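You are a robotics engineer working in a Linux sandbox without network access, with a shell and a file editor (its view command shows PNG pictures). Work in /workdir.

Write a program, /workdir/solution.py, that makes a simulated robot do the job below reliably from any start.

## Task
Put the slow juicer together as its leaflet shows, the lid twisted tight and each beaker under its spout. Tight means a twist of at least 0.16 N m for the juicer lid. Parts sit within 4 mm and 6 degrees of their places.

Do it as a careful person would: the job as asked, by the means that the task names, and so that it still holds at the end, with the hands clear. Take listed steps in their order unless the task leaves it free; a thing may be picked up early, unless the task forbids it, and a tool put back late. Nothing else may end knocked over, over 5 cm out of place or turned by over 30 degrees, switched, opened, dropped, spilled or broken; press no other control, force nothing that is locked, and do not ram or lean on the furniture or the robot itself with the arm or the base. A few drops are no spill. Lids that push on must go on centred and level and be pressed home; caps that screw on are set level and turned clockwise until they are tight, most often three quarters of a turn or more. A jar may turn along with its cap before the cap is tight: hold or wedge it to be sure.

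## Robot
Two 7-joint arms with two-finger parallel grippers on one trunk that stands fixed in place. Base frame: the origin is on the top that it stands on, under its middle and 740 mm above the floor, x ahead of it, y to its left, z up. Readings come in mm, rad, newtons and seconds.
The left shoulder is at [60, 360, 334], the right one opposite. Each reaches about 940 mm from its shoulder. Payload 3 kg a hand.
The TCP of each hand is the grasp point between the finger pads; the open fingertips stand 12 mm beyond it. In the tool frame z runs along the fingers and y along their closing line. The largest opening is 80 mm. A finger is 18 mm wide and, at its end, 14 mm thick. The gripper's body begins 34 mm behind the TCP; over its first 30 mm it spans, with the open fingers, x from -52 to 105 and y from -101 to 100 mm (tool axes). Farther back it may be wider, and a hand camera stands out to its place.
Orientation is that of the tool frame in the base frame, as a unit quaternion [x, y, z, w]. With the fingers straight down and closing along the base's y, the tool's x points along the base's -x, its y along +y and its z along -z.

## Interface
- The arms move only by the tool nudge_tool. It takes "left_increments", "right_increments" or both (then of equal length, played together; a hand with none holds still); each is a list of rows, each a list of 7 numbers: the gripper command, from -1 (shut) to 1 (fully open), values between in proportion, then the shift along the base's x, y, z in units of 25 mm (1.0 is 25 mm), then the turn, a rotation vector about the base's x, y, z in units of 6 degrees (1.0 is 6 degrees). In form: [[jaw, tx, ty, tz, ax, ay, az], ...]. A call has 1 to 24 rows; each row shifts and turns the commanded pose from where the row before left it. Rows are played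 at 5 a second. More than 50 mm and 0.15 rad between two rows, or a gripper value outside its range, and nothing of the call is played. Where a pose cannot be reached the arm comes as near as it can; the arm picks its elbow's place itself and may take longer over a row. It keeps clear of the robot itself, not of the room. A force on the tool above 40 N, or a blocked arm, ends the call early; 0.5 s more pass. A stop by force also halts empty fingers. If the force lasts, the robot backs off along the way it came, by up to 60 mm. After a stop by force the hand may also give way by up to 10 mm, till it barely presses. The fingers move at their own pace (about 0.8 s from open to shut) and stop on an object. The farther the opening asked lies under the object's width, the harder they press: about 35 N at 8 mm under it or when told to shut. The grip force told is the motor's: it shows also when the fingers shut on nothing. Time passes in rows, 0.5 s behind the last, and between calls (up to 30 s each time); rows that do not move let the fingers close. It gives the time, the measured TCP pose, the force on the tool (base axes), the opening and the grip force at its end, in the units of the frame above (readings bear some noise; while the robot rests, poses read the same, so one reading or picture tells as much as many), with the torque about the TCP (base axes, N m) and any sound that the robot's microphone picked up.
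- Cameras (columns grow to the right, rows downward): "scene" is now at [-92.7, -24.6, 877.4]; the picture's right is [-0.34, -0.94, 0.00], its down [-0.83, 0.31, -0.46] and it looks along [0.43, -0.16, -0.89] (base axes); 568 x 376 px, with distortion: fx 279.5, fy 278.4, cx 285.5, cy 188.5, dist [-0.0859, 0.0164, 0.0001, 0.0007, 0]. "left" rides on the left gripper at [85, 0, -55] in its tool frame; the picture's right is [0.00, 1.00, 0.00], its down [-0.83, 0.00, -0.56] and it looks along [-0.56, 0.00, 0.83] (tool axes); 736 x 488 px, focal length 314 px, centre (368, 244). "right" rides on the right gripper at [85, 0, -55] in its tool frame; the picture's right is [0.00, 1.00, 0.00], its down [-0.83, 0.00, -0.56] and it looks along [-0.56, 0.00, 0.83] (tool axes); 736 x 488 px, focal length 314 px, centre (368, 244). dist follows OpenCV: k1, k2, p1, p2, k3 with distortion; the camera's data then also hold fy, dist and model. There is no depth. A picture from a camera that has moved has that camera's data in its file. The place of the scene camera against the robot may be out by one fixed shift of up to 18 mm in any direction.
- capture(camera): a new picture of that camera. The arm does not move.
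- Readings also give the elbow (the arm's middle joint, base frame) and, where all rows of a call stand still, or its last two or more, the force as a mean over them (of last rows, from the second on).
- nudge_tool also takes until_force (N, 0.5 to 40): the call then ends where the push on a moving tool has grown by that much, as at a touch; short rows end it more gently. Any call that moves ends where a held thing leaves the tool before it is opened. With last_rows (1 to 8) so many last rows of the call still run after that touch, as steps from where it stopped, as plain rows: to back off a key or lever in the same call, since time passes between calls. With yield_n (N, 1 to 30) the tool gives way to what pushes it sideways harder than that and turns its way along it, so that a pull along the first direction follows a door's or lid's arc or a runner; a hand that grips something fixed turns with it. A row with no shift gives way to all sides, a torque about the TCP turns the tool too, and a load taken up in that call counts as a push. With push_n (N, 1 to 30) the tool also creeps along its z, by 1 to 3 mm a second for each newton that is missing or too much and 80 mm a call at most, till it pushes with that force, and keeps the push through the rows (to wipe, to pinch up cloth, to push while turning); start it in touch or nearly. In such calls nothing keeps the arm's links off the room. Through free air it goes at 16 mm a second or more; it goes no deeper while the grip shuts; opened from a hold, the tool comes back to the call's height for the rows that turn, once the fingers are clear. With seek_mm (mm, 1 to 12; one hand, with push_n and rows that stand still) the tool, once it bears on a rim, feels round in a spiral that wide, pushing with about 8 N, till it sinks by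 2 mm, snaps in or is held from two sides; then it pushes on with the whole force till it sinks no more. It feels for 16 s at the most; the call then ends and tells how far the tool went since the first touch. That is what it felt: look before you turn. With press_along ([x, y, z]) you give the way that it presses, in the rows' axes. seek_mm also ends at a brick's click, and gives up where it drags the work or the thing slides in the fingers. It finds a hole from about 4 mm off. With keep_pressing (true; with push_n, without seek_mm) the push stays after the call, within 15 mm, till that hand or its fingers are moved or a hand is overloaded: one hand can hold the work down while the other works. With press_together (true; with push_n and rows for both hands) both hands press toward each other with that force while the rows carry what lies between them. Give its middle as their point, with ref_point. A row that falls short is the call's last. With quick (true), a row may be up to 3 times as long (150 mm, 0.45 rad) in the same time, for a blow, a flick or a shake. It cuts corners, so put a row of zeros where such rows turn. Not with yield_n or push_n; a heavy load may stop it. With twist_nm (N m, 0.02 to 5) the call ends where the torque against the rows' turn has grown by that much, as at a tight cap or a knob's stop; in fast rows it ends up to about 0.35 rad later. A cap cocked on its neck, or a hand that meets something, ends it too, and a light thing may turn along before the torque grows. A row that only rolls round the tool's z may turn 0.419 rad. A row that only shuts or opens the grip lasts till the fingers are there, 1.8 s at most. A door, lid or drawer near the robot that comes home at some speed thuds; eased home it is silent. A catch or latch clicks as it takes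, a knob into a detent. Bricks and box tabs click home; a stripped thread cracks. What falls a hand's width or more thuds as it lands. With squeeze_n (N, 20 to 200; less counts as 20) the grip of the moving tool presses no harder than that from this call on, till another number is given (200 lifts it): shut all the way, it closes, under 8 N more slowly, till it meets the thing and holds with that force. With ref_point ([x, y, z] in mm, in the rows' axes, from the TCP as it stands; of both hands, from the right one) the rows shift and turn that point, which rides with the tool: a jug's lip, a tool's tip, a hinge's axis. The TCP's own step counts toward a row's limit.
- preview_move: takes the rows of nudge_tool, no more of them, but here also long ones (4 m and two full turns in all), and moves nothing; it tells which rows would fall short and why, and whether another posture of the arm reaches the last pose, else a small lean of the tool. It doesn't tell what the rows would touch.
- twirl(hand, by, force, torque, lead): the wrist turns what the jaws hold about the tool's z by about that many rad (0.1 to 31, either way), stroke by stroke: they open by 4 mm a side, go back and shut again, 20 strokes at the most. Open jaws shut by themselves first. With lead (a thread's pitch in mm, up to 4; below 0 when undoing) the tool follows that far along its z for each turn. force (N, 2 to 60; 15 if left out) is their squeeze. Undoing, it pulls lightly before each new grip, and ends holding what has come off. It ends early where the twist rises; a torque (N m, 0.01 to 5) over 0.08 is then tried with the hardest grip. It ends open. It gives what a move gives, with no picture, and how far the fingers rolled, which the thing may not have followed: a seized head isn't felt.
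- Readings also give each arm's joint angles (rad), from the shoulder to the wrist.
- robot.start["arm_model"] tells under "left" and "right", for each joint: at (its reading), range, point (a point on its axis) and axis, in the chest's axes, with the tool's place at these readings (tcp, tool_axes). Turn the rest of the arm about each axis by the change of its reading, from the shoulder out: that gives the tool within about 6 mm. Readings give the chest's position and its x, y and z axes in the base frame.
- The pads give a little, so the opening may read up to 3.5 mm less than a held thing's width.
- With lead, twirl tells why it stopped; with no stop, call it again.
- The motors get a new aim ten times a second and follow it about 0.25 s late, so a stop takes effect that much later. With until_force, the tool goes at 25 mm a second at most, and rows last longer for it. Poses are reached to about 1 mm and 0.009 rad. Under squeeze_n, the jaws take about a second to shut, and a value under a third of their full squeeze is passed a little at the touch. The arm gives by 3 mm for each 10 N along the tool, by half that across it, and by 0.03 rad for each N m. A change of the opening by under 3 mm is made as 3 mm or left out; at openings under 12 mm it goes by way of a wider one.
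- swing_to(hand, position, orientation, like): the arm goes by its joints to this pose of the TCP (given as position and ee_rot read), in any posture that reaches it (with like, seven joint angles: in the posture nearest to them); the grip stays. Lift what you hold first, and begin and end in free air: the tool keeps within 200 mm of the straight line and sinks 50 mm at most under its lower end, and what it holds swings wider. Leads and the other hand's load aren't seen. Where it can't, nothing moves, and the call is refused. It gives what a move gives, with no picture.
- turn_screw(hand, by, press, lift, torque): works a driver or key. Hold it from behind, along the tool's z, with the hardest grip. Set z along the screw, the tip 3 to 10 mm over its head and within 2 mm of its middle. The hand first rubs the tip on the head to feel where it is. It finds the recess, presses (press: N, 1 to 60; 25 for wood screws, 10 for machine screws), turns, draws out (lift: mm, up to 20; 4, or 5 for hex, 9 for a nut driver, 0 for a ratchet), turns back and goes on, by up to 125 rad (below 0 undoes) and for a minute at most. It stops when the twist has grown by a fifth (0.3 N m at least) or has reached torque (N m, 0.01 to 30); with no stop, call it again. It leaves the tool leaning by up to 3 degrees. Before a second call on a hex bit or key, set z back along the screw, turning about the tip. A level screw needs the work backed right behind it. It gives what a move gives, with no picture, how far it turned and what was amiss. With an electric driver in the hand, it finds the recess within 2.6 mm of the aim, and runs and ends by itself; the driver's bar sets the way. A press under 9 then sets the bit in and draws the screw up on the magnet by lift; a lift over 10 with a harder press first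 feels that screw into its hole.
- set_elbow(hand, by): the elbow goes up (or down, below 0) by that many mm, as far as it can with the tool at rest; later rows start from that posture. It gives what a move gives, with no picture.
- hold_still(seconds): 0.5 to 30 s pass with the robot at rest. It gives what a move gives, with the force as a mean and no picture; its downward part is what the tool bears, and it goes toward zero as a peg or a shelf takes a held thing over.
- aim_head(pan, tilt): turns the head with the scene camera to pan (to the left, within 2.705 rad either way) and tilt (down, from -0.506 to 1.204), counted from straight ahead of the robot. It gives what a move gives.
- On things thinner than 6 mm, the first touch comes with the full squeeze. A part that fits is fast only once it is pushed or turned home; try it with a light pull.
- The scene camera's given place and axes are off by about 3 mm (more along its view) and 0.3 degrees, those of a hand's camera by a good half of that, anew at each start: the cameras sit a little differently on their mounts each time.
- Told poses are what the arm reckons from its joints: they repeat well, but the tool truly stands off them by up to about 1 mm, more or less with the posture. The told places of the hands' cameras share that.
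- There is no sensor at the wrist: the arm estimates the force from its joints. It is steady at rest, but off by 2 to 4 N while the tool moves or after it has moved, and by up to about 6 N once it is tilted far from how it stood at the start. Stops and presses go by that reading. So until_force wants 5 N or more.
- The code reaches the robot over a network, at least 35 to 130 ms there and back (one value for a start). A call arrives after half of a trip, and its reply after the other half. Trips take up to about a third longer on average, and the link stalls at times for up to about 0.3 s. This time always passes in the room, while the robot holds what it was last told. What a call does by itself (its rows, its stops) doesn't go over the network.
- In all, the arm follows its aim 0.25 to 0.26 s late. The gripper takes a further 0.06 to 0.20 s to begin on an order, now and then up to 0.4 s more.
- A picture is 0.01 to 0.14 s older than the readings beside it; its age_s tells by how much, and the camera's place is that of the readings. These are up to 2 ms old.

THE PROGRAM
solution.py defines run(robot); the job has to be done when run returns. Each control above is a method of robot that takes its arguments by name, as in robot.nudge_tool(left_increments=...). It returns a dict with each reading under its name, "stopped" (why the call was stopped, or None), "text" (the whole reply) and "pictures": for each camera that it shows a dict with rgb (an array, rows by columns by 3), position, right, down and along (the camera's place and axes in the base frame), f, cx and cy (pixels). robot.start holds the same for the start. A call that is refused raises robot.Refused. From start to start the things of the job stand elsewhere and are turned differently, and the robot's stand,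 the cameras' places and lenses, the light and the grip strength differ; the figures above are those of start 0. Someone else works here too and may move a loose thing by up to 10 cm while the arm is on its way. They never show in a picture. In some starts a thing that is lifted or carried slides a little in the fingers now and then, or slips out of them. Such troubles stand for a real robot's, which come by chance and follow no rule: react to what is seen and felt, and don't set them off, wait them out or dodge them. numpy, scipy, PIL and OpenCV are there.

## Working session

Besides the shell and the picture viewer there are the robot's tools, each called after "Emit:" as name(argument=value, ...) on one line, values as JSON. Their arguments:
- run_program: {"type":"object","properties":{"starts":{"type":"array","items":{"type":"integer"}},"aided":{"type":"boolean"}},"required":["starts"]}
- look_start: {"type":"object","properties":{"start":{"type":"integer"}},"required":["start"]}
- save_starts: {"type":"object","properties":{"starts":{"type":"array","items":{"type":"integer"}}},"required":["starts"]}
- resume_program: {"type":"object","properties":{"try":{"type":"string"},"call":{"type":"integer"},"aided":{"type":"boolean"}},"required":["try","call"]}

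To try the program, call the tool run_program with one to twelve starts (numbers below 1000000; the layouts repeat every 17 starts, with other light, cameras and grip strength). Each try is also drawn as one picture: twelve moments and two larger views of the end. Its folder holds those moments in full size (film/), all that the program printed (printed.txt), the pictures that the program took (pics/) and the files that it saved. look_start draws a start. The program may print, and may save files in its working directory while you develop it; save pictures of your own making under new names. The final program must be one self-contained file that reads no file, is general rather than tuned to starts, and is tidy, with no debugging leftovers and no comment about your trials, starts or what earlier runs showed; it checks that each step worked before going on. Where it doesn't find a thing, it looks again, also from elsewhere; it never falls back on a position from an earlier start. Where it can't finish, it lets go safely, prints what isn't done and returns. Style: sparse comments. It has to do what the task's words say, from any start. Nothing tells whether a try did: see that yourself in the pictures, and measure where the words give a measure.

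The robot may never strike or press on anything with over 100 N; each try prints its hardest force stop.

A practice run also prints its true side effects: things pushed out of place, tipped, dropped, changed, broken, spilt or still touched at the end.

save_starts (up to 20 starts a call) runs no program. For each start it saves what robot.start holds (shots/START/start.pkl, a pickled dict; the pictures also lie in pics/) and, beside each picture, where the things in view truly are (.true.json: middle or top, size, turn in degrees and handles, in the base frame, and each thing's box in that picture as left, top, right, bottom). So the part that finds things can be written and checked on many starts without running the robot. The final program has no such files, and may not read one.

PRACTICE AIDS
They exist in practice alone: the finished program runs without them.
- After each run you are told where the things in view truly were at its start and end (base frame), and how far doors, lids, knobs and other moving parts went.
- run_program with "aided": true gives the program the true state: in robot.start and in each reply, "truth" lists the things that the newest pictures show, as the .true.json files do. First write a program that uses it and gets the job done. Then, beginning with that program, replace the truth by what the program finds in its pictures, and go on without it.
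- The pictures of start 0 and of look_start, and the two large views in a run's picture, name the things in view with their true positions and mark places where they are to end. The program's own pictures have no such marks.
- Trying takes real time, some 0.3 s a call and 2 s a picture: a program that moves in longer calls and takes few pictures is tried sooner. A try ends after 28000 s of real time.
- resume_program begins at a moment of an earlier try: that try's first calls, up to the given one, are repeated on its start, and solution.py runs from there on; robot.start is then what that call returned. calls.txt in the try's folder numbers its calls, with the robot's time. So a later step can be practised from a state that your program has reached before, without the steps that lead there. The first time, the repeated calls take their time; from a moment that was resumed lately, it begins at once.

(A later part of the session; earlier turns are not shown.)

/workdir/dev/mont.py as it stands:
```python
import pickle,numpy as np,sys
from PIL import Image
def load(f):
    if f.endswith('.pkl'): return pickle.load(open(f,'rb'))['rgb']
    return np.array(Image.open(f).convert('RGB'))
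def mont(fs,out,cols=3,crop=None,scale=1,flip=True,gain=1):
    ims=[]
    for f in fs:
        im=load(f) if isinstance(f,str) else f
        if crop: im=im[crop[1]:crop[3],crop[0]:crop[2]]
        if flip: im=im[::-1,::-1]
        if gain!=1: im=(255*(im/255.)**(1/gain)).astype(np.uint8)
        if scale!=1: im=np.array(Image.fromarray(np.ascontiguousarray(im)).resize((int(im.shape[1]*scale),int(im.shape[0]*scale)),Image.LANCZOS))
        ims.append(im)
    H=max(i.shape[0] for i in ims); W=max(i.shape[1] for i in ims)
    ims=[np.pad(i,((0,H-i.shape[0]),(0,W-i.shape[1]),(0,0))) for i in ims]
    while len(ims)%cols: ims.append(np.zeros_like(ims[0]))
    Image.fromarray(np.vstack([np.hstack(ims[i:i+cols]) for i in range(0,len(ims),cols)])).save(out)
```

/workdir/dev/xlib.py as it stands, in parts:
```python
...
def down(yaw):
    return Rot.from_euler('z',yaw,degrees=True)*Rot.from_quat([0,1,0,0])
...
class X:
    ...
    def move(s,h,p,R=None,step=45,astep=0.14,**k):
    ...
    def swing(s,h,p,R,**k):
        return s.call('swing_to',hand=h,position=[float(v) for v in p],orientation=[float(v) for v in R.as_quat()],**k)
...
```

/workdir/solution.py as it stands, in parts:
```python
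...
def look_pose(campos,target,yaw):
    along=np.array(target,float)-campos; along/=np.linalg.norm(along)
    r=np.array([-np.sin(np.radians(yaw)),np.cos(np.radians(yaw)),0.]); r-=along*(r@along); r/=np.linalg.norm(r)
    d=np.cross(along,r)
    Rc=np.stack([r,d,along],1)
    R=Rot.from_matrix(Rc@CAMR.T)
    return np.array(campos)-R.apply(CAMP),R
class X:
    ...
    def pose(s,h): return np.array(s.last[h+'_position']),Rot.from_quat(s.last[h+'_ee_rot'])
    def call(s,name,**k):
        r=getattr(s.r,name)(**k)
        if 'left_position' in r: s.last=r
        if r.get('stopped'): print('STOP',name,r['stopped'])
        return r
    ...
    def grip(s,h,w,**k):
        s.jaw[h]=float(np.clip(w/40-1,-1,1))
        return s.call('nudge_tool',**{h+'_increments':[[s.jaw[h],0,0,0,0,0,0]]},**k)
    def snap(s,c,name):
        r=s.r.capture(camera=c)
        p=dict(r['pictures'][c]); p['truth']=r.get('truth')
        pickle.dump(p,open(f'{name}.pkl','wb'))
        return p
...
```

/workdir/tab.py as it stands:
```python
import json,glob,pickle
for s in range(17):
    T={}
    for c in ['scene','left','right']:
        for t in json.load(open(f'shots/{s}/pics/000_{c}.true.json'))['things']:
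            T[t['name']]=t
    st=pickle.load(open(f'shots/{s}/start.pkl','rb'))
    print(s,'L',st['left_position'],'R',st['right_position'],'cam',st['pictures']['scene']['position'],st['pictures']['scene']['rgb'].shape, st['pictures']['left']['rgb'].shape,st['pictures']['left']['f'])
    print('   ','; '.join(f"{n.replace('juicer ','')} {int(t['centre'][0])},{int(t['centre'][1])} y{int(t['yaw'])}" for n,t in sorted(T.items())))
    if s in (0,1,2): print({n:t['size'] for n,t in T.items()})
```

```bash
cd /workdir; sed -i 's/for s in range(17)/import sys\nfor s in map(int,sys.argv[1:])/; /if s in (0,1,2)/d' tab.py; python3 tab.py 0 17 34 1 18 8 25
cat > dev/kin0.py <<'E'
import numpy as np, pickle
from scipy.spatial.transform import Rotation as Rot
s=pickle.load(open('shots/0/start.pkl','rb'))
for h in ('left','right'):
    m=s['arm_model'][h]
    P=np.array(m['point']);A=np.array(m['axis']); A/=np.linalg.norm(A,axis=1)[:,None]
    tcp=np.array(m['tcp']); ax=np.array(m['tool_axes'])
    q=np.array(m['at'])
    P=P.copy()
    for i in range(7):
        R=Rot.from_rotvec(-A[i]*q[i])
        for j in range(i+1,7):
            P[j]=P[i]+R.apply(P[j]-P[i]); A[j]=R.apply(A[j])
        tcp=P[i]+R.apply(tcp-P[i]); ax=R.apply(ax)
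    np.set_printoptions(precision=3,suppress=True)
    print(h);print(np.hstack([P,A]));print(tcp);print(ax)
E
python3 dev/kin0.py
```

```text
0 L [484.8, -18.0, 375.7] R [694.3, -360.1, 239.9] cam [-92.7 -24.6 877.4] (376, 568, 3) (488, 736, 3) 314.2
    foam strainer 169,264 y-3; hopper 607,-465 y50; juice beaker 476,270 y-67; base 359,-185 y-90; leaflet 636,85 y-90; lid 437,-428 y122; juicing bowl 383,113 y-85; pulp beaker 323,280 y107; shaft seal 107,-72 y42; sieve cone 165,-249 y-173; wiper cage 210,137 y-166
17 L [528.3, 4.6, 351.5] R [694.4, -359.6, 351.4] cam [-92.9 -23.9 877.2] (376, 568, 3) (488, 736, 3) 314.2
    foam strainer 169,264 y-3; hopper 607,-465 y50; juice beaker 476,270 y-67; base 359,-185 y-90; leaflet 636,85 y-90; lid 437,-428 y122; juicing bowl 383,113 y-85; pulp beaker 323,280 y107; shaft seal 107,-72 y42; sieve cone 165,-249 y-173; wiper cage 210,137 y-166
34 L [485.1, 1.7, 385.0] R [694.3, -360.0, 240.9] cam [-91.4 -17.4 876.7] (376, 568, 3) (488, 736, 3) 314.2
    foam strainer 169,264 y-3; hopper 607,-465 y50; juice beaker 476,270 y-67; base 359,-185 y-90; leaflet 636,85 y-90; lid 437,-428 y122; juicing bowl 383,113 y-85; pulp beaker 323,280 y107; shaft seal 107,-72 y42; sieve cone 165,-249 y-173; wiper cage 210,137 y-166
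1 L [458.2, 491.1, 295.2] R [510.9, -84.4, 334.6] cam [-89.7  10.6 877. ] (376, 568, 3) (488, 736, 3) 314.2
    auger 292,-328 y6; foam strainer 264,245 y75; hopper 526,-326 y-26; juice beaker 460,499 y-50; base 336,35 y-177; leaflet 625,322 y-88; lid 502,-180 y-92; juicing bowl 405,254 y-85; pulp beaker 215,583 y-58; pusher 385,-345 y-126; shaft seal 123,174 y-101; sieve cone 256,-202 y150
18 L [433.6, 344.9, 339.7] R [555.4, -71.8, 350.9] cam [-90.   21.1 878.6] (376, 568, 3) (488, 736, 3) 314.2
    auger 292,-328 y6; foam strainer 264,245 y75; hopper 526,-326 y-26; juice beaker 460,499 y-50; base 336,35 y-177; leaflet 625,322 y-88; lid 502,-180 y-92; juicing bowl 405,254 y-85; pulp beaker 215,583 y-58; pusher 385,-345 y-126; shaft seal 123,174 y-101; sieve cone 256,-202 y150; wiper cage 201,439 y-106
8 L [463.0, 265.9, 320.3] R [673.6, -154.1, 324.5] cam [-88.6   2.6 877.3] (376, 568, 3) (488, 736, 3) 314.2
    auger 259,-431 y-180; foam strainer 225,379 y19; hopper 501,-437 y-21; juice beaker 378,430 y-124; base 372,-85 y-90; leaflet 636,185 y-90; lid 565,-260 y-151; juicing bowl 421,196 y-87; pulp beaker 477,399 y5; pusher 198,-272 y-98; shaft seal 295,119 y-79; sieve cone 172,-59 y-123; wiper cage 169,231 y-32
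25 L [491.2, 237.7, 284.4] R [513.0, -136.1, 322.5] cam [-88.4  -3.2 877.4] (376, 568, 3) (488, 736, 3) 314.2
    auger 259,-431 y-180; foam strainer 225,379 y19; hopper 501,-437 y-21; juice beaker 377,430 y-124; base 372,-85 y-90; leaflet 636,185 y-90; lid 565,-260 y-151; juicing bowl 421,196 y-87; pulp beaker 477,399 y5; pusher 198,-272 y-98; shaft seal 295,119 y-79; sieve cone 172,-59 y-123; wiper cage 169,231 y-32
left
[[ 60.    360.      0.      0.      0.     -1.   ]
 [ 60.    360.      0.     -0.      1.      0.   ]
 [ 59.977 359.961 315.992   0.     -0.     -1.   ]
 [142.452 359.967 316.086   0.      1.      0.   ]
 [ 59.931 360.004 700.071   0.      0.     -1.   ]
 [ 59.931 360.004 700.071  -0.      1.      0.   ]
 [-28.131 359.961 807.086   0.      0.     -1.   ]]
[-28.123 359.978 907.086]
[[ 1.  0.  0.]
 [-0.  1.  0.]
 [-0. -0.  1.]]
right
[[  60.    -360.       0.       0.       0.       1.   ]
 [  60.    -360.       0.      -0.       1.       0.   ]
 [  60.057 -359.987  316.036    0.       0.       1.   ]
 [ 142.528 -359.969  316.086   -0.       1.       0.   ]
 [  60.124 -359.998  700.042    0.       0.       1.   ]
 [  60.124 -359.998  700.042    0.       1.       0.   ]
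 [ -27.888 -359.993  807.05     0.      -0.       1.   ]]
[ -27.892 -360.048  907.05 ]
[[ 1. -0. -0.]
 [ 0.  1.  0.]
 [ 0. -0.  1.]]
```

```bash
cd /workdir; cat > dev/kin.py <<'E'
SIDE={'left':1,'right':-1}
LO=np.array([-2.86,-1.72,-2.86,0.105,-2.86,-0.575,-3.647]); HI=np.array([2.86,1.72,2.86,3.036,2.86,3.124,2.076])
def shoulder(h): return np.array([60.,360*SIDE[h],334.])
def mirror(h): return np.array([-SIDE[h],1,-SIDE[h],1,-SIDE[h],1,-SIDE[h]],float)
def rot(axis,a):
    a=np.asarray(a,float); M=np.zeros(a.shape+(3,3)); i,j=(axis+1)%3,(axis+2)%3
    M[...,axis,axis]=1; M[...,i,i]=M[...,j,j]=np.cos(a); M[...,j,i]=np.sin(a); M[...,i,j]=-np.sin(a); return M
def fk(h,q):
    q=np.asarray(q)*mirror(h)
    R2=rot(2,q[...,0])@rot(1,q[...,1]); R3=R2@rot(2,q[...,2]); R4=R3@rot(1,q[...,3]); R5=R4@rot(2,q[...,4]); R6=R5@rot(1,q[...,5]); R7=R6@rot(2,q[...,6])
    E=shoulder(h)+R3@[82.5,0,316]; W=E+R4@[-82.5,0,384]; T=W+R6@[-88,0,207]
    return E,W,T,R7
def ik(h,p,R,q7=None):
    if q7 is None: q7=np.linspace(LO[6],HI[6],115)
    m=mirror(h); a7=q7*m[6]
    R6=R@rot(2,-a7); W=p-R6@[-88,0,207]-shoulder(h); d=np.linalg.norm(W,axis=1)
    l1,l2=np.hypot(82.5,316),np.hypot(82.5,384)
    with np.errstate(invalid='ignore'):
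        q4=np.arccos((d*d-l1*l1-l2*l2)/(2*l1*l2))+np.arctan2(82.5,316)+np.arctan2(82.5,384)
        v=rot(1,-q4)@[82.5,0,316]+[-82.5,0,384]
        w=np.einsum('nij,ni->nj',R6,W)
        out=[]
        for s in (1,-1):
            q6=-np.arctan2(w[:,0],w[:,2])+s*np.arccos(v[:,2]/np.hypot(w[:,0],w[:,2]))
            q6=(q6+1.5)%(2*np.pi)-1.5
            u=np.einsum('nij,nj->ni',rot(1,q6),w)
            q5=np.arctan2(v[:,1],v[:,0])-np.arctan2(u[:,1],u[:,0]); q5=(q5+np.pi)%(2*np.pi)-np.pi
            R3=R6@rot(1,-q6)@rot(2,-q5)@rot(1,-q4)
            for t in (1,-1):
                q2=t*np.arccos(np.clip(R3[:,2,2],-1,1)); q1=np.arctan2(t*R3[:,1,2],t*R3[:,0,2]); q3=np.arctan2(t*R3[:,2,1],-t*R3[:,2,0])
                out.append(np.stack([q1,q2,q3,q4,q5,q6,a7],1)*m)
        q=np.vstack(out)
        return q[((q>LO)&(q<HI)).all(1)]
E
cat dev/xlib.py dev/kin.py > dev/xk.py; cat > dev/t1.py <<'E'
from xk import *
np.set_printoptions(precision=2,suppress=True,linewidth=200)
s=pickle.load(open('../shots/0/start.pkl','rb'))
for h in SIDE:
    q=np.array(s[h+'_joint angles']); print(fk(h,q)[::2],s[h+'_elbow'],s[h+'_position'])
    Q=ik(h,np.array(s[h+'_position']),Rot.from_quat(s[h+'_ee_rot']).as_matrix())
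    print(len(Q),np.abs(fk(h,Q)[2]-s[h+'_position']).max(),Q[np.abs(Q-q).sum(1).argmin()],q)
for r in (260,230,200,170,140):
    Q=ik('right',np.array([60+r,-360,60.]),down(0).as_matrix())
    E,W,_,_=fk('right',Q)
    k=np.argsort(np.abs(Q[:,6]))[:3]
    print(r,len(Q)); print(np.hstack([Q,E,W])[k])
E
cd dev; python3 t1.py; cd ..
cat dev/xk.py > solution.py; cat >> solution.py <<'E'
def run(robot):
    np.set_printoptions(precision=2,suppress=True,linewidth=200)
    x=X(robot)
    def rep(t,h='left'): print(t,x.last['time'],np.array(x.last[h+'_position']),np.array(x.last[h+'_joint angles']),np.array(x.last[h+'_elbow']))
    h='left'
    rep('start')
    for p,yaw in [((450,360,300),0),((450,360,200),0),((450,360,200),90),((450,360,200),-90),((450,360,200),-150),((450,360,200),0),((300,0,200),0),((300,0,200),-90),((300,-100,300),-140),((300,0,200),0),((350,360,200),0),((310,360,200),0),((280,360,200),0),((250,360,200),0),((450,360,200),0),((450,360,300),0)]:
        if yaw==-90 and p[0]==450: x.move(h,p,down(0))
        x.move(h,p,down(yaw)); rep((p,yaw))
    p=np.array([450,360,300.])
    for q7 in (0.8,-0.8,0):
        Q=ik(h,p,down(0).as_matrix(),np.array([q7])); q=Q[np.abs(Q-x.last[h+'_joint angles']).sum(1).argmin()]
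        print(q); r=x.swing(h,p,down(0),like=[float(v) for v in q]); rep('swing')
        x.move(h,p-[0,0,100]); rep('dn'); x.move(h,p); rep('up')
    print(r['text'])
    r=robot.preview_move(left_increments=[[1,-10,0,-8,0,0,0]]); print(r)
    r=robot.preview_move(left_increments=[[1,-2,0,-2,0,0,0]]); print(r)
    r=robot.preview_move(left_increments=[[1,-11,-4,-10,0,0,0]]); print(r)
    r=robot.set_elbow(hand='left',by=-50); print(r['text'])
E
```

```text
(array([131.09, 299.69, 647.  ]), array([484.33, -18.75, 375.72])) [130.9, 300.0, 646.9] [484.8, -18.0, 375.7]
63 2.4442670110147446e-12 [ 0.97  0.03 -0.25  1.91  0.01  1.19  0.72] [ 0.49  0.04  0.24  1.91 -0.01  1.19  0.73]
(array([ 245.59, -360.16,  602.74]), array([ 694.24, -361.02,  240.38])) [246.1, -360.2, 603.0] [694.3, -360.1, 239.9]
52 4.547473508864641e-13 [-0.06  0.35  0.07  1.84 -0.03  0.95  0.02] [ 0.    0.35 -0.    1.84  0.    0.95  0.  ]
260 101
[[  -1.41    0.11    1.09    3.03   -1.05    0.11    0.72  143.67 -419.79  643.98  253.87 -418.06  267.  ]
 [   1.73   -0.11   -2.05    3.03   -1.05    0.11    0.72  143.67 -419.79  643.98  253.87 -418.06  267.  ]
 [  -1.71   -0.12    2.04    3.03    1.07    0.12   -0.74  143.19 -297.49  643.57  254.74 -300.97  267.  ]]
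230 73
[[  -1.07    0.55    1.32    2.93    1.68   -0.54   -1.49  217.85 -482.66  592.27  282.75 -272.3   267.  ]
 [   2.07   -0.55   -1.82    2.93    1.68   -0.54   -1.49  217.85 -482.66  592.27  282.75 -272.3   267.  ]
 [  -2.12   -0.47    1.85    2.92   -1.74   -0.46    1.52  213.22 -261.94  605.24  285.86 -447.9   267.  ]]
200 81
[[   1.02    0.31   -1.37    3.04   -1.71   -0.3     1.37  187.09 -307.71  630.27  242.72 -446.29  267.  ]
 [  -2.12   -0.31    1.77    3.04   -1.71   -0.3     1.37  187.09 -307.71  630.27  242.72 -446.29  267.  ]
 [   2.14   -0.29   -1.79    3.03    1.72   -0.29   -1.39  185.86 -407.39  631.62  244.   -273.47  267.  ]]
170 49
[[   0.64    0.1    -1.06    3.03   -2.13   -0.11    1.72  161.57 -373.77  644.09  243.48 -446.96  267.  ]
 [  -2.5    -0.1     2.08    3.03   -2.13   -0.11    1.72  161.57 -373.77  644.09  243.48 -446.96  267.  ]
 [   2.51   -0.1    -2.1     3.03    2.15   -0.11   -1.74  162.09 -346.4   643.93  244.76 -273.25  267.  ]]
140 15
[[   2.81   -0.07   -2.46    3.03    2.53   -0.07   -2.19  157.31 -338.81  645.04  251.16 -288.4   267.  ]
 [  -0.33    0.07    0.68    3.03    2.53   -0.07   -2.19  157.31 -338.81  645.04  251.16 -288.4   267.  ]
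 [  -0.31    0.07    0.64    3.02    2.57   -0.08   -2.24  158.66 -339.98  644.69  254.69 -291.05  267.  ]]
```

Emit:
run_program(starts=[8])

```text
start 8: the program ran to its end; ended at 59 s after 30 calls; force stops 0; side effects: none; picture: runs/006_start8/film.png
truly, at the start (base frame, mm): juicer base middle [372.0, -85.0, 67.0], turned -90.0 degrees; juice beaker middle [378.0, 430.0, 38.0], turned -124.0 degrees; foam strainer middle [225.0, 379.0, 12.0], turned 19.0 degrees; pulp beaker middle [477.0, 399.0, 40.0], turned 5.0 degrees; shaft seal middle [295.0, 119.0, 5.0], turned -79.0 degrees; wiper cage middle [169.0, 231.0, 29.0], turned -32.0 degrees; pusher middle [198.0, -272.0, 41.0], turned -98.0 degrees; sieve cone middle [172.0, -59.0, 35.0], turned -123.0 degrees; auger middle [259.0, -431.0, 37.0], turned -180.0 degrees; juicing bowl middle [421.0, 196.0, 25.0], turned -87.0 degrees; hopper middle [501.0, -437.0, 18.0], turned -21.0 degrees; juicer lid middle [565.0, -260.0, 46.0], turned -151.0 degrees; juicer leaflet middle [636.0, 185.0, 133.0], turned -90.0 degrees
truly, at the end (base frame, mm): juicer base middle [372.0, -85.0, 67.0], turned -90.0 degrees; juice beaker middle [378.0, 430.0, 38.0], turned -124.0 degrees; foam strainer middle [225.0, 379.0, 12.0], turned 19.0 degrees; pulp beaker middle [477.0, 399.0, 40.0], turned 5.0 degrees; shaft seal middle [295.0, 119.0, 5.0], turned -79.0 degrees; wiper cage middle [169.0, 231.0, 29.0], turned -32.0 degrees; pusher middle [198.0, -272.0, 41.0], turned -98.0 degrees; sieve cone middle [172.0, -59.0, 35.0], turned -123.0 degrees; auger middle [259.0, -431.0, 37.0], turned -180.0 degrees; juicing bowl middle [421.0, 196.0, 25.0], turned -87.0 degrees; hopper middle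 [501.0, -437.0, 18.0], turned -21.0 degrees; juicer lid middle [565.0, -260.0, 46.0], turned -151.0 degrees; juicer leaflet middle [636.0, 185.0, 133.0], turned -90.0 degrees
.7 360.3 300.4] [-0.   -0.45  0.    2.62  0.    0.97 -0.01] [ -2. 359. 655.]
time: 54.6
left_position: [450.4, 359.8, 299.3]
left_ee_rot: [0.002, 1.0, 0.0, 0.001]
left_force: [0.3, 0.9, 0.4]
left_torque: [-0.27, 0.19, -0.16]
left_opening: 80.1
left_grasp_force: 0.1
left_joint angles: [-0.003, -0.447, 0.003, 2.616, 0.002, 0.969, -0.005]
left_elbow: [-2.1, 360.1, 655.0]
right_position: [673.6, -154.2, 324.3]
right_ee_rot: [0.0, 1.0, 0.0, 0.0]
right_force: [-0.1, 1.0, -0.9]
right_torque: [0.1, 0.28, 0.04]
right_opening: 80.1
right_grasp_force: 0.0
right_joint angles: [0.265, 0.309, 0.066, 1.677, -0.021, 1.157, 0.337]
right_elbow: [227.1, -308.9, 609.9]
chest position: [0.1, 0.2, 334.1]
chest axes: [[1.0, 0.0, 0.0], [0.0, 1.0, 0.0], [0.0, 0.0, 1.0]]
head pan, tilt: [0.037, 1.098]
{'stopped': None, 'text': "left hand would fall short: row 1 (row 1: the arm would meet the robot's body; short by 154.0 mm and 0.0 rad; no clear posture reaches the last pose from here)", 'left hand would fall short': "row 1 (row 1: the arm would meet the robot's body; short by 154.0 mm and 0.0 rad; no clear posture reaches the last pose from here)", 'pictures': {}}
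{'stopped': None, 'text': 'every row is in reach', 'every row is in reach': '', 'pictures': {}}
{'stopped': None, 'text': 'left hand would fall short: row 1 (row 1: joint 4 at its end (1 is at the shoulder); short by 191.0 mm and 0.0 rad; no clear posture reaches the last pose from here; it does with the tool turned by [0.0, 0.524, 0.0] rad about the base axes)', 'left hand would fall short': 'row 1 (row 1: joint 4 at its end (1 is at the shoulder); short by 191.0 mm and 0.0 rad; no clear posture reaches the last pose from here; it does with the tool turned by [0.0, 0.524, 0.0] rad about the base axes)', 'pictures': {}}
time: 59.3
left_position: [450.8, 360.5, 300.3]
left_ee_rot: [0.002, 1.0, 0.0, 0.002]
left_force: [-0.6, 1.1, 0.2]
left_torque: [-0.24, 0.01, 0.0]
left_opening: 80.1
left_grasp_force: 0.1
left_joint angles: [0.979, -0.73, -0.913, 2.576, -0.618, 1.145, 0.492]
left_elbow: [18.1, 540.0, 603.0]
right_position: [673.6, -154.1, 324.3]
right_ee_rot: [0.0, 1.0, 0.0, 0.0]
right_force: [0.4, 1.1, -0.5]
right_torque: [0.05, 0.22, 0.05]
right_opening: 80.1
right_grasp_force: 0.0
right_joint angles: [0.265, 0.309, 0.066, 1.677, -0.023, 1.155, 0.337]
right_elbow: [227.1, -308.9, 609.9]
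chest position: [0.1, 0.2, 334.1]
chest axes: [[1.0, -0.0001, 0.0], [0.0001, 1.0, 0.0], [0.0, 0.0, 1.0]]
head pan, tilt: [0.037, 1.098]
```

```bash
cd /workdir; head -30 runs/006_start8/printed.txt
```

```text
start 0.0 [463.  265.9 320.3] [ 0.13 -0.39  0.1   2.51  0.04  1.02  0.19] [ 14.  358.  656.8]
((450, 360, 300), 0) 1.2 [450.  360.  299.8] [ 0.04 -0.45 -0.04  2.62 -0.02  0.97  0.01] [ -2.1 366.  655. ]
((450, 360, 200), 0) 2.4 [449.6 360.3 199.4] [ 0.04 -0.25 -0.04  2.73 -0.02  0.66  0.01] [ 62. 363. 661.]
((450, 360, 200), 90) 5.4 [449.8 360.6 199.5] [-0.17 -0.25  0.18  2.73  0.07  0.67  1.53] [ 63.  346.  660.2]
((450, 360, 200), -90) 11.4 [449.8 360.3 199.7] [ 0.23 -0.26 -0.25  2.74 -0.11  0.65 -1.49] [ 61.9 381.  660. ]
((450, 360, 200), -150) 13.6 [450.1 360.1 200.2] [ 0.38 -0.27 -0.4   2.73 -0.17  0.67 -2.5 ] [ 62.9 393.9 659. ]
((450, 360, 200), 0) 18.0 [450.2 360.3 199.9] [ 0.03 -0.25 -0.03  2.73 -0.01  0.66  0.02] [ 63.1 362.  660.9]
((300, 0, 200), 0) 20.4 [299.4   0.1 199.9] [ 0.42 -0.15  0.58  2.6   0.12  0.67  0.9 ] [ 61.  309.8 657. ]
((300, 0, 200), -90) 23.4 [301.1  -0.5 199.7] [ 0.56 -0.13  0.43  2.59  0.08  0.68 -0.65] [ 69.9 313.1 657. ]
((300, -100, 300), -140) 25.4 [299.5 -99.4 300. ] [ 0.65 -0.06  0.44  2.21  0.03  0.98 -1.37] [ 84.  298.1 654.2]
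((300, 0, 200), 0) 29.6 [299.8  -0.2 199.1] [ 0.46 -0.14  0.54  2.6   0.11  0.67  0.9 ] [ 64.  311.2 656.9]
((350, 360, 200), 0) 32.4 [349.9 360.1 200.5] [-0.21 -0.63  0.27  3.02  0.24  0.74 -0.17] [-55.  313.9 636.1]
((310, 360, 200), 0) 34.0 [321.3 359.8 199.8] [-0.79 -1.15  1.04  3.03  1.    1.2  -0.69] [-80.1 116.9 502. ]
((280, 360, 200), 0) 34.8 [320.3 359.7 199.9] [-0.81 -1.18  1.06  3.03  1.02  1.23 -0.71] [-79.  110.1 492.1]
((250, 360, 200), 0) 35.5 [320.3 359.7 199.9] [-0.81 -1.18  1.06  3.03  1.02  1.23 -0.71] [-79.  110.1 492.1]
((450, 360, 200), 0) 36.8 [449.7 360.1 199.3] [-1.28 -0.89  1.33  2.65  1.02  1.08 -0.73] [ 70.2 115.1 548.9]
((450, 360, 300), 0) 38.0 [449.4 360.  300.3] [-1.2  -0.97  1.05  2.55  0.84  1.33 -0.67] [ 41.1 113.  546.9]
[-1.79  1.21  2.03  2.52 -0.99  1.52  0.8 ]
swing 42.3 [450.3 360.3 300. ] [-1.81  1.18  2.03  2.52 -0.98  1.5   0.78] [ 67.  647.9 487.9]
dn 43.5 [449.4 359.6 200.4] [-1.78  1.17  1.77  2.62 -1.19  1.32  0.83] [ 78.7 654.9 472.1]
up 44.7 [449.7 360.  299.3] [-1.81  1.18  2.03  2.52 -0.98  1.5   0.79] [ 66.  648.  488.1]
[-1.35 -1.21  1.11  2.52  0.99  1.52 -0.8 ]
swing 49.3 [450.2 360.7 300. ] [-1.3  -1.12  1.1   2.53  0.94  1.45 -0.76] [ 59.1  82.1 506. ]
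dn 50.5 [449.2 359.8 200.2] [-1.33 -1.09  1.36  2.63  1.15  1.25 -0.81] [ 75.   76.1 495. ]
up 51.7 [450.1 359.9 299.6] [-1.29 -1.12  1.1   2.53  0.94  1.44 -0.76] [ 58.  82. 506.]
[ 0.   -0.45  0.    2.61 -0.    0.97  0.  ]
swing 54.6 [450.4 359.8 299.3] [-0.   -0.45  0.    2.62  0.    0.97 -0.01] [ -2.1 360.1 655. ]
dn 55.8 [449.2 360.  200.6] [-0.   -0.26  0.    2.74  0.    0.66 -0.01] [ 60.1 359.8 661. ]
up 57.0 [450.7 360.3 300.4] [-0.   -0.45  0.    2.62  0.    0.97 -0.01] [ -2. 359. 655.]
time: 54.6
```

```bash
cd /workdir; cat >> dev/xk.py <<'E'
def best_q(h,p,R):
    Q=ik(h,np.array(p,float),R.as_matrix())
    if not len(Q): return None
    E,W,_,_=fk(h,Q)
    c=-E[:,2]/100+0.3*np.abs(Q[:,2])+0.1*np.abs(Q[:,0])+0.2*np.abs(Q[:,4])+(0.02/np.minimum(Q-LO,HI-Q).clip(0.02)).sum(1)
    return Q[c.argmin()]
def sw(x,h,p,R):
    q=best_q(h,p,R)
    return x.swing(h,p,R,like=[float(v) for v in q])
def lower(x,h,dz,f=6,step=8):
    p,_=x.pose(h)
    return x.move(h,p-[0,0,dz],step=step,until_force=f)
E
cat dev/xk.py > solution.py; cat >> solution.py <<'E'
def run(robot):
    np.set_printoptions(precision=2,suppress=True,linewidth=200)
    x=X(robot)
    T={t['name']:np.array(t['centre']) for t in robot.start['truth']}
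    if abs(T['juicer base'][0]-351)<3:
        jobs=[('right','auger',0,66,0),('right','hopper',38,30,0),('right','juicer lid',0,75,0),('left','foam strainer',0,18,-45),('left','juice beaker',0,62,0),('left','juicing bowl',56,40,-45),('left','shaft seal',0,14,-60)]
    else:
        jobs=[('right','pusher',0,70,0),('right','sieve cone',43,62,0),('left','pulp beaker',0,66,0),('left','wiper cage',50,50,-30)]
    for h in SIDE:
        p,_=x.pose(h); x.move(h,[450,330*SIDE[h],330])
    for h,n,off,z,yaw in jobs:
        o='left' if h=='right' else 'right'; s=SIDE[h]
        c=T[n]; R=down(yaw)
        g=np.array([c[0],c[1],z])+R.apply([0,off,0])
        x.move(o,[450,-330*s,330],down(0))
        sw(x,h,[g[0],g[1],200],R)
        x.move(h,[c[0],c[1],z+70]); x.snap(h,n+'_top')
        x.grip(h,30 if off else 80)
        x.move(h,g+[0,0,40]); x.move(h,g,step=15)
        r=x.grip(h,0,squeeze_n=25); print(n,r[h+'_opening'],r[h+'_grasp_force'],r[h+'_force'])
        x.move(h,[g[0],g[1],260]); r=x.call('hold_still',seconds=0.5); print(r[h+'_opening'],r[h+'_force'])
        x.snap(h,n+'_held')
        S=np.array([420,60*s,330.])
        sw(x,h,S,down(0))
        tg=S-down(0).apply([0,off,0])-[0,0,z-c[2]]
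        p,Rv=look_pose(tg+[0,-170*s,0],tg,90*s)
        sw(x,o,p,Rv); x.snap(o,n+'_side'); pickle.dump(x.last,open(n+'_side_st.pkl','wb'))
        x.move(h,S,down(90*s)); x.snap(o,n+'_side2'); pickle.dump(x.last,open(n+'_side2_st.pkl','wb'))
        x.move(h,S,down(0))
        x.move(h,S+[0,30*s,-20],Rot.from_euler('x',-60*s,degrees=True)*down(0)); x.snap(o,n+'_under');pickle.dump(x.last,open(n+'_under_st.pkl','wb'))
        x.move(h,S,down(0))
        sw(x,o,[450,-330*s,330],down(0))
        sw(x,h,[g[0],g[1],200],R)
        x.move(h,g+[0,0,20]); lower(x,h,21); x.grip(h,30 if off else 80); x.move(h,[g[0],g[1],250]); x.grip(h,80)
E
```

```text
(no output)
```

Emit:
run_program(starts=[7,3], aided=true)

```text
start 7: the program crashed; ended at 18 s after 15 calls; force stops 0; side effects: jc auger is still touched; picture: runs/007_start7/film.png
truly, at the start (base frame, mm): juicer base middle [351.0, -156.0, 67.0], turned -92.0 degrees; juice beaker middle [465.0, 317.0, 38.0], turned 160.0 degrees; foam strainer middle [212.0, 38.0, 12.0], turned 175.0 degrees; pulp beaker middle [312.0, 317.0, 40.0], turned 153.0 degrees; shaft seal middle [208.0, -79.0, 5.0], turned 8.0 degrees; wiper cage middle [135.0, 160.0, 29.0], turned -1.0 degrees; pusher middle [145.0, -255.0, 41.0], turned -129.0 degrees; auger middle [365.0, -459.0, 37.0], turned -130.0 degrees; juicing bowl middle [416.0, 129.0, 25.0], turned 3.0 degrees; hopper middle [444.0, -562.0, 18.0], turned -99.0 degrees; juicer lid middle [539.0, -276.0, 46.0], turned 102.0 degrees; juicer leaflet middle [636.0, 85.0, 133.0], turned -90.0 degrees
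truly, at the end (base frame, mm): juicer base middle [351.0, -156.0, 67.0], turned -92.0 degrees; juice beaker middle [465.0, 317.0, 38.0], turned 160.0 degrees; foam strainer middle [212.0, 38.0, 12.0], turned 175.0 degrees; pulp beaker middle [312.0, 317.0, 40.0], turned 153.0 degrees; shaft seal middle [208.0, -79.0, 5.0], turned 8.0 degrees; wiper cage middle [135.0, 160.0, 29.0], turned -1.0 degrees; pusher middle [145.0, -255.0, 41.0], turned -129.0 degrees; auger middle [420.0, -59.0, 295.0], turned -129.0 degrees; juicing bowl middle [416.0, 129.0, 25.0], turned 3.0 degrees; hopper middle [444.0, -562.0, 18.0], turned -99.0 degrees; juicer lid middle [539.0, -276.0, 46.0], turned 102.0 degrees; juicer leaflet middle [636.0, 85.0, 133.0], turned -90.0 degrees
auger 23.6 22.1 [-2.4, 0.1, 17.0]
23.6 [0.1, 0.6, -1.7]
Traceback (most recent call last):
  File "solution.py", line 115, in run
    sw(x,o,p,Rv); x.snap(o,n+'_side'); pickle.dump(x.last,open(n+'_side_st.pkl','wb'))
    ~~^^^^^^^^^^
  File "solution.py", line 85, in sw
    return x.swing(h,p,R,like=[float(v) for v in q])
           ~~~~~~~^^^^^^^^^^^^^^^^^^^^^^^^^^^^^^^^^^
  File "solution.py", line 35, in swing
    return s.call('swing_to',hand=h,position=[float(v) for v in p],orientation=[float(v) for v in R.as_quat()],**k)
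           ~~~~~~^^^^^^^^^^^^^^^^^^^^^^^^^^^^^^^^^^^^^^^^^^^^^^^^^^^^^^^^^^^^^^^^^^^^^^^^^^^^^^^^^^^^^^^^^^^^^^^^^^
  File "solution.py", line 19, in call
    r=getattr(s.r,name)(**k)
Refused: it found no way there; nothing moved

start 3: the program crashed; ended at 17 s after 15 calls; force stops 0; side effects: jc pusher is still touched; picture: runs/007_start3/film.png
truly, at the start (base frame, mm): juicer base middle [220.0, -98.0, 67.0], turned 175.0 degrees; juice beaker middle [133.0, 184.0, 38.0], turned -74.0 degrees; foam strainer middle [221.0, 432.0, 12.0], turned 141.0 degrees; pulp beaker middle [352.0, 330.0, 40.0], turned 91.0 degrees; shaft seal middle [182.0, 73.0, 5.0], turned 82.0 degrees; wiper cage middle [287.0, 230.0, 29.0], turned -90.0 degrees; pusher middle [384.0, -299.0, 41.0], turned -43.0 degrees; sieve cone middle [491.0, -486.0, 35.0], turned 59.0 degrees; auger middle [195.0, -393.0, 37.0], turned -59.0 degrees; juicing bowl middle [437.0, 167.0, 25.0], turned -87.0 degrees; hopper middle [314.0, -484.0, 18.0], turned 147.0 degrees; juicer lid middle [566.0, -187.0, 46.0], turned -130.0 degrees; juicer leaflet middle [629.0, 173.0, 133.0], turned -91.0 degrees
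truly, at the end (base frame, mm): juicer base middle [220.0, -98.0, 67.0], turned 175.0 degrees; juice beaker middle [133.0, 184.0, 38.0], turned -74.0 degrees; foam strainer middle [221.0, 432.0, 12.0], turned 141.0 degrees; pulp beaker middle [352.0, 330.0, 40.0], turned 91.0 degrees; shaft seal middle [182.0, 73.0, 5.0], turned 82.0 degrees; wiper cage middle [287.0, 230.0, 29.0], turned -90.0 degrees; pusher middle [420.0, -61.0, 301.0], turned -43.0 degrees; sieve cone middle [491.0, -486.0, 35.0], turned 59.0 degrees; auger middle [195.0, -393.0, 37.0], turned -59.0 degrees; juicing bowl middle [437.0, 167.0, 25.0], turned -87.0 degrees; hopper middle [314.0, -484.0, 18.0], turned 147.0 degrees; juicer lid middle [566.0, -187.0, 46.0], turned -130.0 degrees; juicer leaflet middle [629.0, 173.0, 133.0], turned -91.0 degrees
pusher 28.5 20.8 [-0.9, 0.2, 1.1]
28.5 [-0.9, 0.9, -0.3]
Traceback (most recent call last):
  File "solution.py", line 115, in run
    sw(x,o,p,Rv); x.snap(o,n+'_side'); pickle.dump(x.last,open(n+'_side_st.pkl','wb'))
    ~~^^^^^^^^^^
  File "solution.py", line 85, in sw
    return x.swing(h,p,R,like=[float(v) for v in q])
           ~~~~~~~^^^^^^^^^^^^^^^^^^^^^^^^^^^^^^^^^^
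  File "solution.py", line 35, in swing
    return s.call('swing_to',hand=h,position=[float(v) for v in p],orientation=[float(v) for v in R.as_quat()],**k)
           ~~~~~~^^^^^^^^^^^^^^^^^^^^^^^^^^^^^^^^^^^^^^^^^^^^^^^^^^^^^^^^^^^^^^^^^^^^^^^^^^^^^^^^^^^^^^^^^^^^^^^^^^
  File "solution.py", line 19, in call
    r=getattr(s.r,name)(**k)
Refused: it found no way there; nothing moved
```

```bash
cd /workdir; python3 - <<'E'
s=open('solution.py').read()
a=s.index("        S=np.array([420"); b=s.index("        sw(x,o,[450,-330*s,330],down(0))\n        sw(x,h,[g")
s=s[:a]+'''        S=np.array([420,100*s,330.]); Rh=down(-90*s)
        sw(x,h,S,Rh)
        tg=S-Rh.apply([0,off,0])-[0,0,z-c[2]]
        def shot(t): x.snap(o,n+t); pickle.dump(x.last,open(n+t+'_st.pkl','wb'))
        p,Rv=look_pose(tg+[0,-260*s,0],tg,90*s)
        sw(x,o,p,Rv); shot('_far')
        x.move(o,p+[0,85*s,0]); shot('_side')
        x.move(o,p)
        x.move(h,S+[0,0,-20],Rot.from_euler('x',-65*s,degrees=True)*Rh); x.move(o,p+[0,50*s,0]); shot('_under'); x.move(o,p)
        x.move(h,S,Rh)
'''+s[b:]
s=s.replace("'auger',0,66","'auger',0,72")
open('solution.py','w').write(s)
E
```

```text
(no output)
```

Emit:
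run_program(starts=[7,3], aided=true)

```text
start 7: the program ran to its end; ended at 289 s after 205 calls; force stops 1, the hardest at 40 N; side effects: none; picture: runs/008_start7/film.png
truly, at the start (base frame, mm): juicer base middle [351.0, -156.0, 67.0], turned -92.0 degrees; juice beaker middle [465.0, 317.0, 38.0], turned 160.0 degrees; foam strainer middle [212.0, 38.0, 12.0], turned 175.0 degrees; pulp beaker middle [312.0, 317.0, 40.0], turned 153.0 degrees; shaft seal middle [208.0, -79.0, 5.0], turned 8.0 degrees; wiper cage middle [135.0, 160.0, 29.0], turned -1.0 degrees; pusher middle [145.0, -255.0, 41.0], turned -129.0 degrees; auger middle [365.0, -459.0, 37.0], turned -130.0 degrees; juicing bowl middle [416.0, 129.0, 25.0], turned 3.0 degrees; hopper middle [444.0, -562.0, 18.0], turned -99.0 degrees; juicer lid middle [539.0, -276.0, 46.0], turned 102.0 degrees; juicer leaflet middle [636.0, 85.0, 133.0], turned -90.0 degrees
truly, at the end (base frame, mm): juicer base middle [351.0, -156.0, 67.0], turned -92.0 degrees; foam strainer middle [212.0, 39.0, 12.0], turned 176.0 degrees; shaft seal middle [209.0, -79.0, 5.0], turned 12.0 degrees; wiper cage middle [135.0, 160.0, 29.0], turned -1.0 degrees; pusher middle [145.0, -255.0, 41.0], turned -129.0 degrees; sieve cone middle [100.0, -499.0, 35.0], turned 9.0 degrees; auger middle [365.0, -459.0, 37.0], turned -130.0 degrees; juicing bowl middle [417.0, 137.0, 25.0], turned -3.0 degrees; hopper middle [443.0, -567.0, 18.0], turned -106.0 degrees; juicer lid middle [540.0, -275.0, 46.0], turned 103.0 degrees
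auger 23.2 22.6 [0.6, 2.9, 3.8]
23.2 [1.1, 0.7, -0.9]
STOP nudge_tool stopped in row 3 (right hand): the force on the tool passed its limit at 40 N (the readings are from after the stop); the commanded pose is now the measured one
hopper 14.2 22.8 [0.0, -1.9, 8.4]
STOP nudge_tool stopped in row 3 (right hand): the held thing left the tool; the commanded pose is now the measured one
0.0 [2.8, -0.3, 0.6]
STOP nudge_tool stopped in row 3 (right hand): the force on the tool changed by as much as was asked; the commanded pose now lies on the row's line, as far along as the tool got
juicer lid 42.8 23.8 [1.2, 0.8, 1.1]
42.8 [0.7, 0.6, -0.3]
foam strainer 58.3 22.1 [0.7, 0.2, 1.7]
58.3 [0.4, 0.6, -1.9]
STOP nudge_tool stopped in row 3 (left hand): the force on the tool changed by as much as was asked; the commanded pose now lies on the row's line, as far along as the tool got
juice beaker 58.0 23.2 [1.3, -0.1, 1.7]
58.0 [1.3, 0.4, -2.0]
STOP nudge_tool stopped in row 3 (left hand): the force on the tool changed by as much as was asked; the commanded pose now lies on the row's line, as far along as the tool got
juicing bowl 2.9 24.4 [1.1, -0.6, -1.7]
2.9 [1.3, 1.9, -3.5]
shaft seal 29.0 15.7 [1.4, 1.8, -0.6]
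27.4 [1.2, 0.7, -2.0]
STOP nudge_tool stopped in row 3 (left hand): the force on the tool changed by as much as was asked; the commanded pose now lies on the row's line, as far along as the tool got

start 3: the program ran to its end; ended at 161 s after 118 calls; force stops 0; side effects: none; picture: runs/008_start3/film.png
truly, at the start (base frame, mm): juicer base middle [220.0, -98.0, 67.0], turned 175.0 degrees; juice beaker middle [133.0, 184.0, 38.0], turned -74.0 degrees; foam strainer middle [221.0, 432.0, 12.0], turned 141.0 degrees; pulp beaker middle [352.0, 330.0, 40.0], turned 91.0 degrees; shaft seal middle [182.0, 73.0, 5.0], turned 82.0 degrees; wiper cage middle [287.0, 230.0, 29.0], turned -90.0 degrees; pusher middle [384.0, -299.0, 41.0], turned -43.0 degrees; sieve cone middle [491.0, -486.0, 35.0], turned 59.0 degrees; auger middle [195.0, -393.0, 37.0], turned -59.0 degrees; juicing bowl middle [437.0, 167.0, 25.0], turned -87.0 degrees; hopper middle [314.0, -484.0, 18.0], turned 147.0 degrees; juicer lid middle [566.0, -187.0, 46.0], turned -130.0 degrees; juicer leaflet middle [629.0, 173.0, 133.0], turned -91.0 degrees
truly, at the end (base frame, mm): juicer base middle [220.0, -98.0, 67.0], turned 175.0 degrees; juice beaker middle [133.0, 184.0, 38.0], turned -74.0 degrees; foam strainer middle [221.0, 432.0, 12.0], turned 141.0 degrees; pulp beaker middle [352.0, 329.0, 40.0], turned 91.0 degrees; shaft seal middle [182.0, 73.0, 5.0], turned 82.0 degrees; wiper cage middle [287.0, 230.0, 29.0], turned -90.0 degrees; pusher middle [348.0, -349.0, 41.0], turned -50.0 degrees; sieve cone middle [491.0, -476.0, 35.0], turned 57.0 degrees; auger middle [195.0, -393.0, 37.0], turned -59.0 degrees; juicing bowl middle [437.0,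 167.0, 25.0], turned -87.0 degrees; hopper middle [314.0, -484.0, 18.0], turned 147.0 degrees; juicer lid middle [566.0, -187.0, 46.0], turned -130.0 degrees; juicer leaflet middle [629.0, 173.0, 133.0], turned -91.0 degrees
pusher 0.0 16.5 [0.7, -1.1, 1.1]
0.0 [0.1, -0.6, -1.0]
sieve cone 6.2 21.6 [0.3, -0.4, 4.1]
5.1 [-0.7, 0.1, -0.7]
STOP nudge_tool stopped in row 3 (right hand): the force on the tool changed by as much as was asked; the commanded pose now lies on the row's line, as far along as the tool got
pulp beaker 58.9 21.2 [0.0, 0.5, -0.7]
58.9 [0.1, 2.6, -0.8]
STOP nudge_tool stopped in row 3 (left hand): the force on the tool changed by as much as was asked; the commanded pose now lies on the row's line, as far along as the tool got
wiper cage 0.0 16.2 [0.3, 0.7, 0.1]
0.0 [0.4, 1.0, -0.3]
```

```bash
cd /workdir; python3 -c "
import sys; sys.path.insert(0,'dev')
from mont import *
d='runs/008_start7/'
mont([d+f'{n}_{i}.pkl' for n in ['auger','juicer lid','juicing bowl'] for i in ['held','side','under']],'pics/a.png',cols=3,crop=(168,90,568,420),scale=1.5,gain=1.4)
"
```

```text
(no output)
```

View /workdir/pics/a.png

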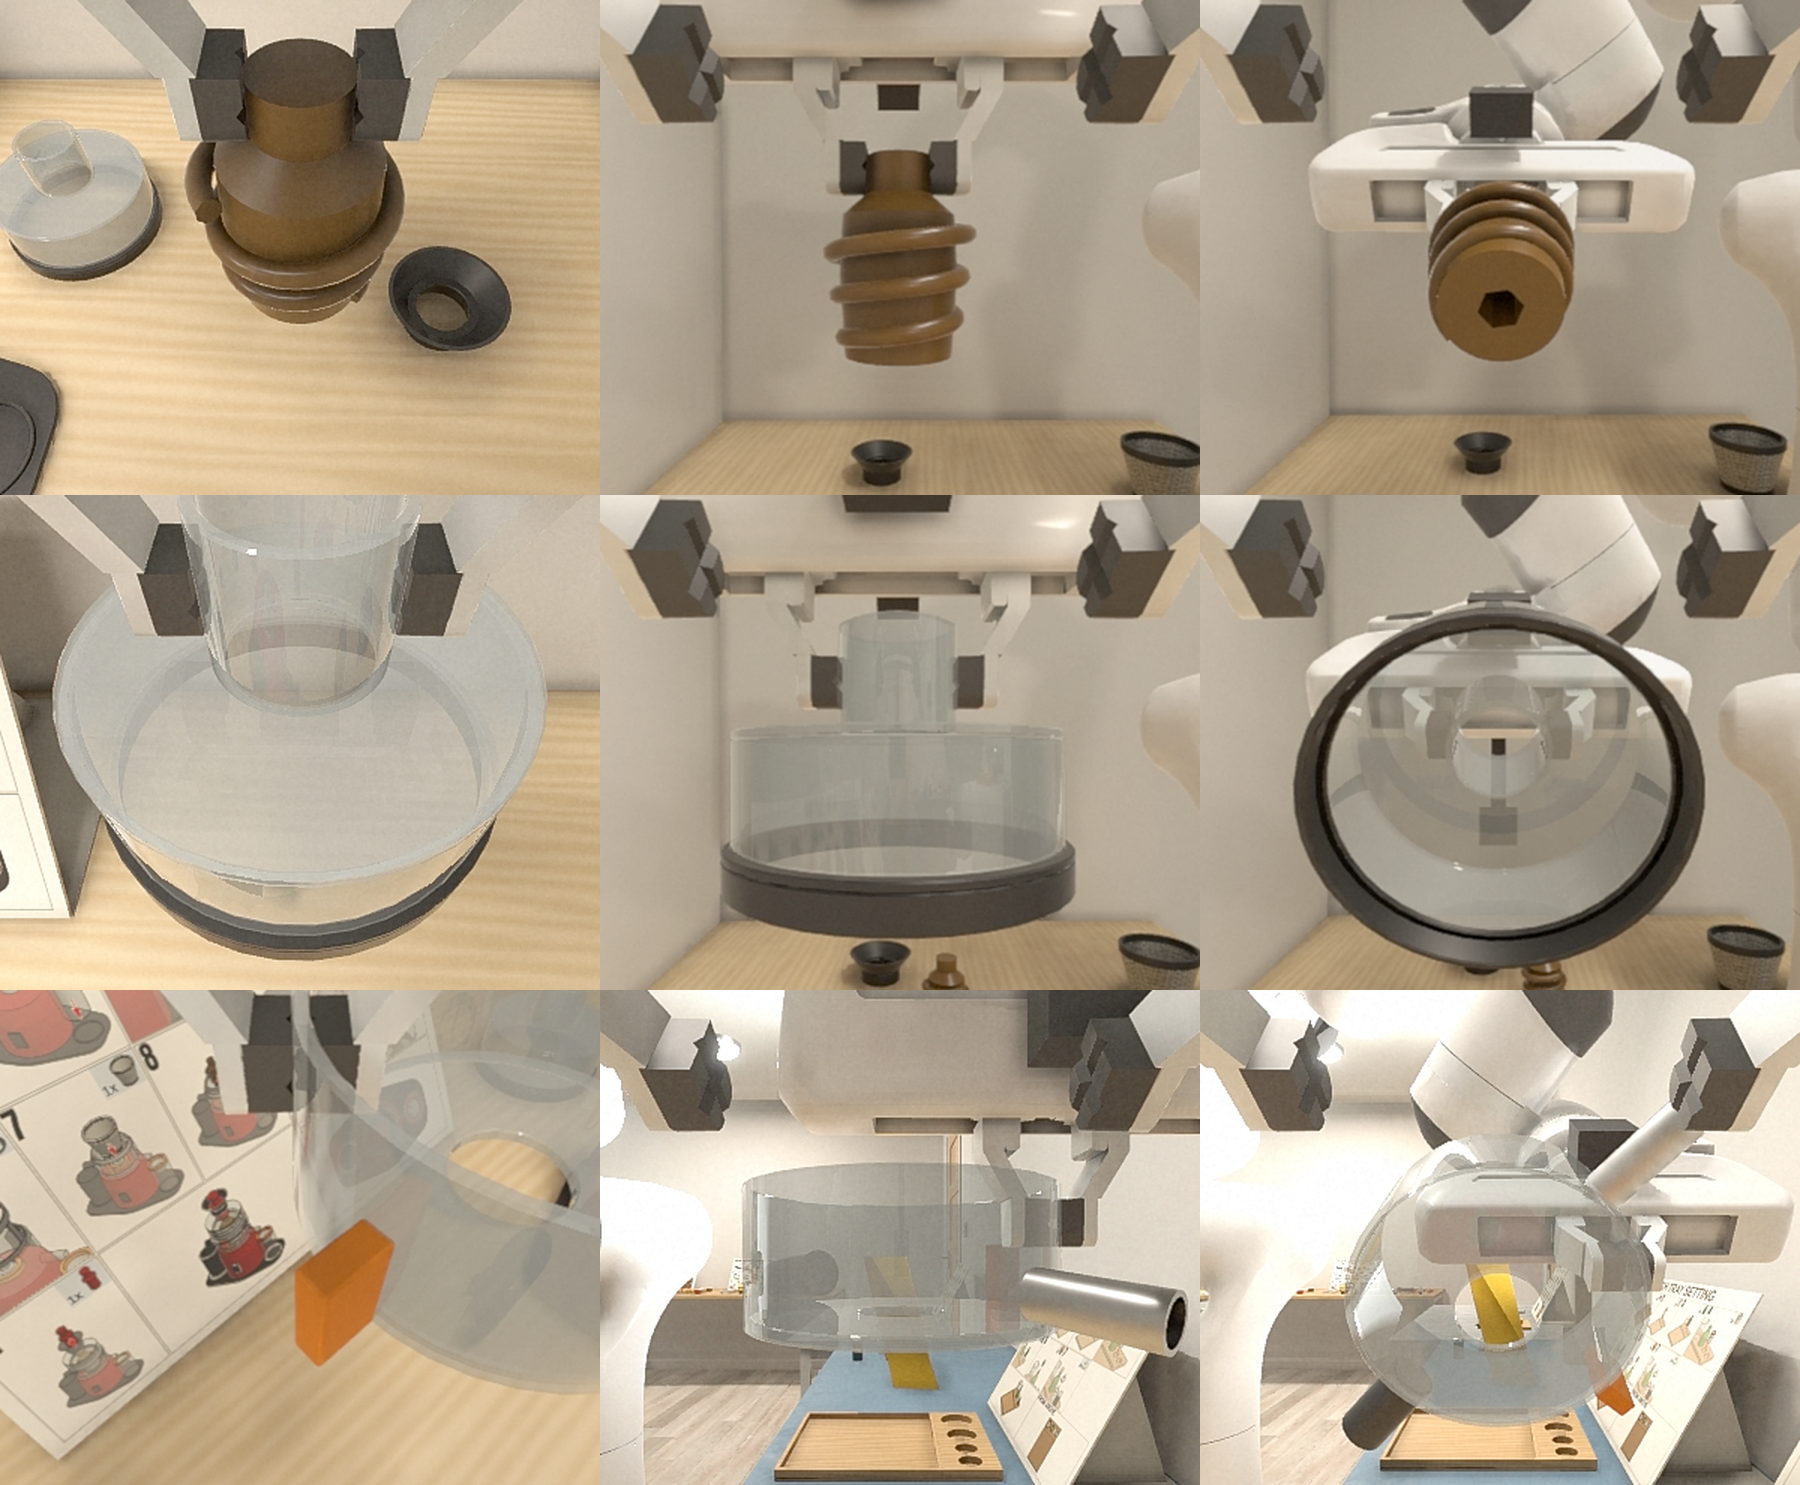

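```bash
cd /workdir; python3 -c "
import sys; sys.path.insert(0,'dev')
from mont import *
d='runs/008_start7/';e='runs/008_start3/'
mont([d+f'{n}_{i}.pkl' for n in ['foam strainer','shaft seal'] for i in ['held','side','under']]+[e+f'{n}_{i}.pkl' for n in ['sieve cone'] for i in ['held','side','under']]+[e+'wiper cage_held.pkl',e+'wiper cage_top.pkl',e+'pusher_top.pkl'],'pics/a.png',cols=3,crop=(168,120,568,420),scale=1.3,gain=1.4)
"
```

```text
(no output)
```

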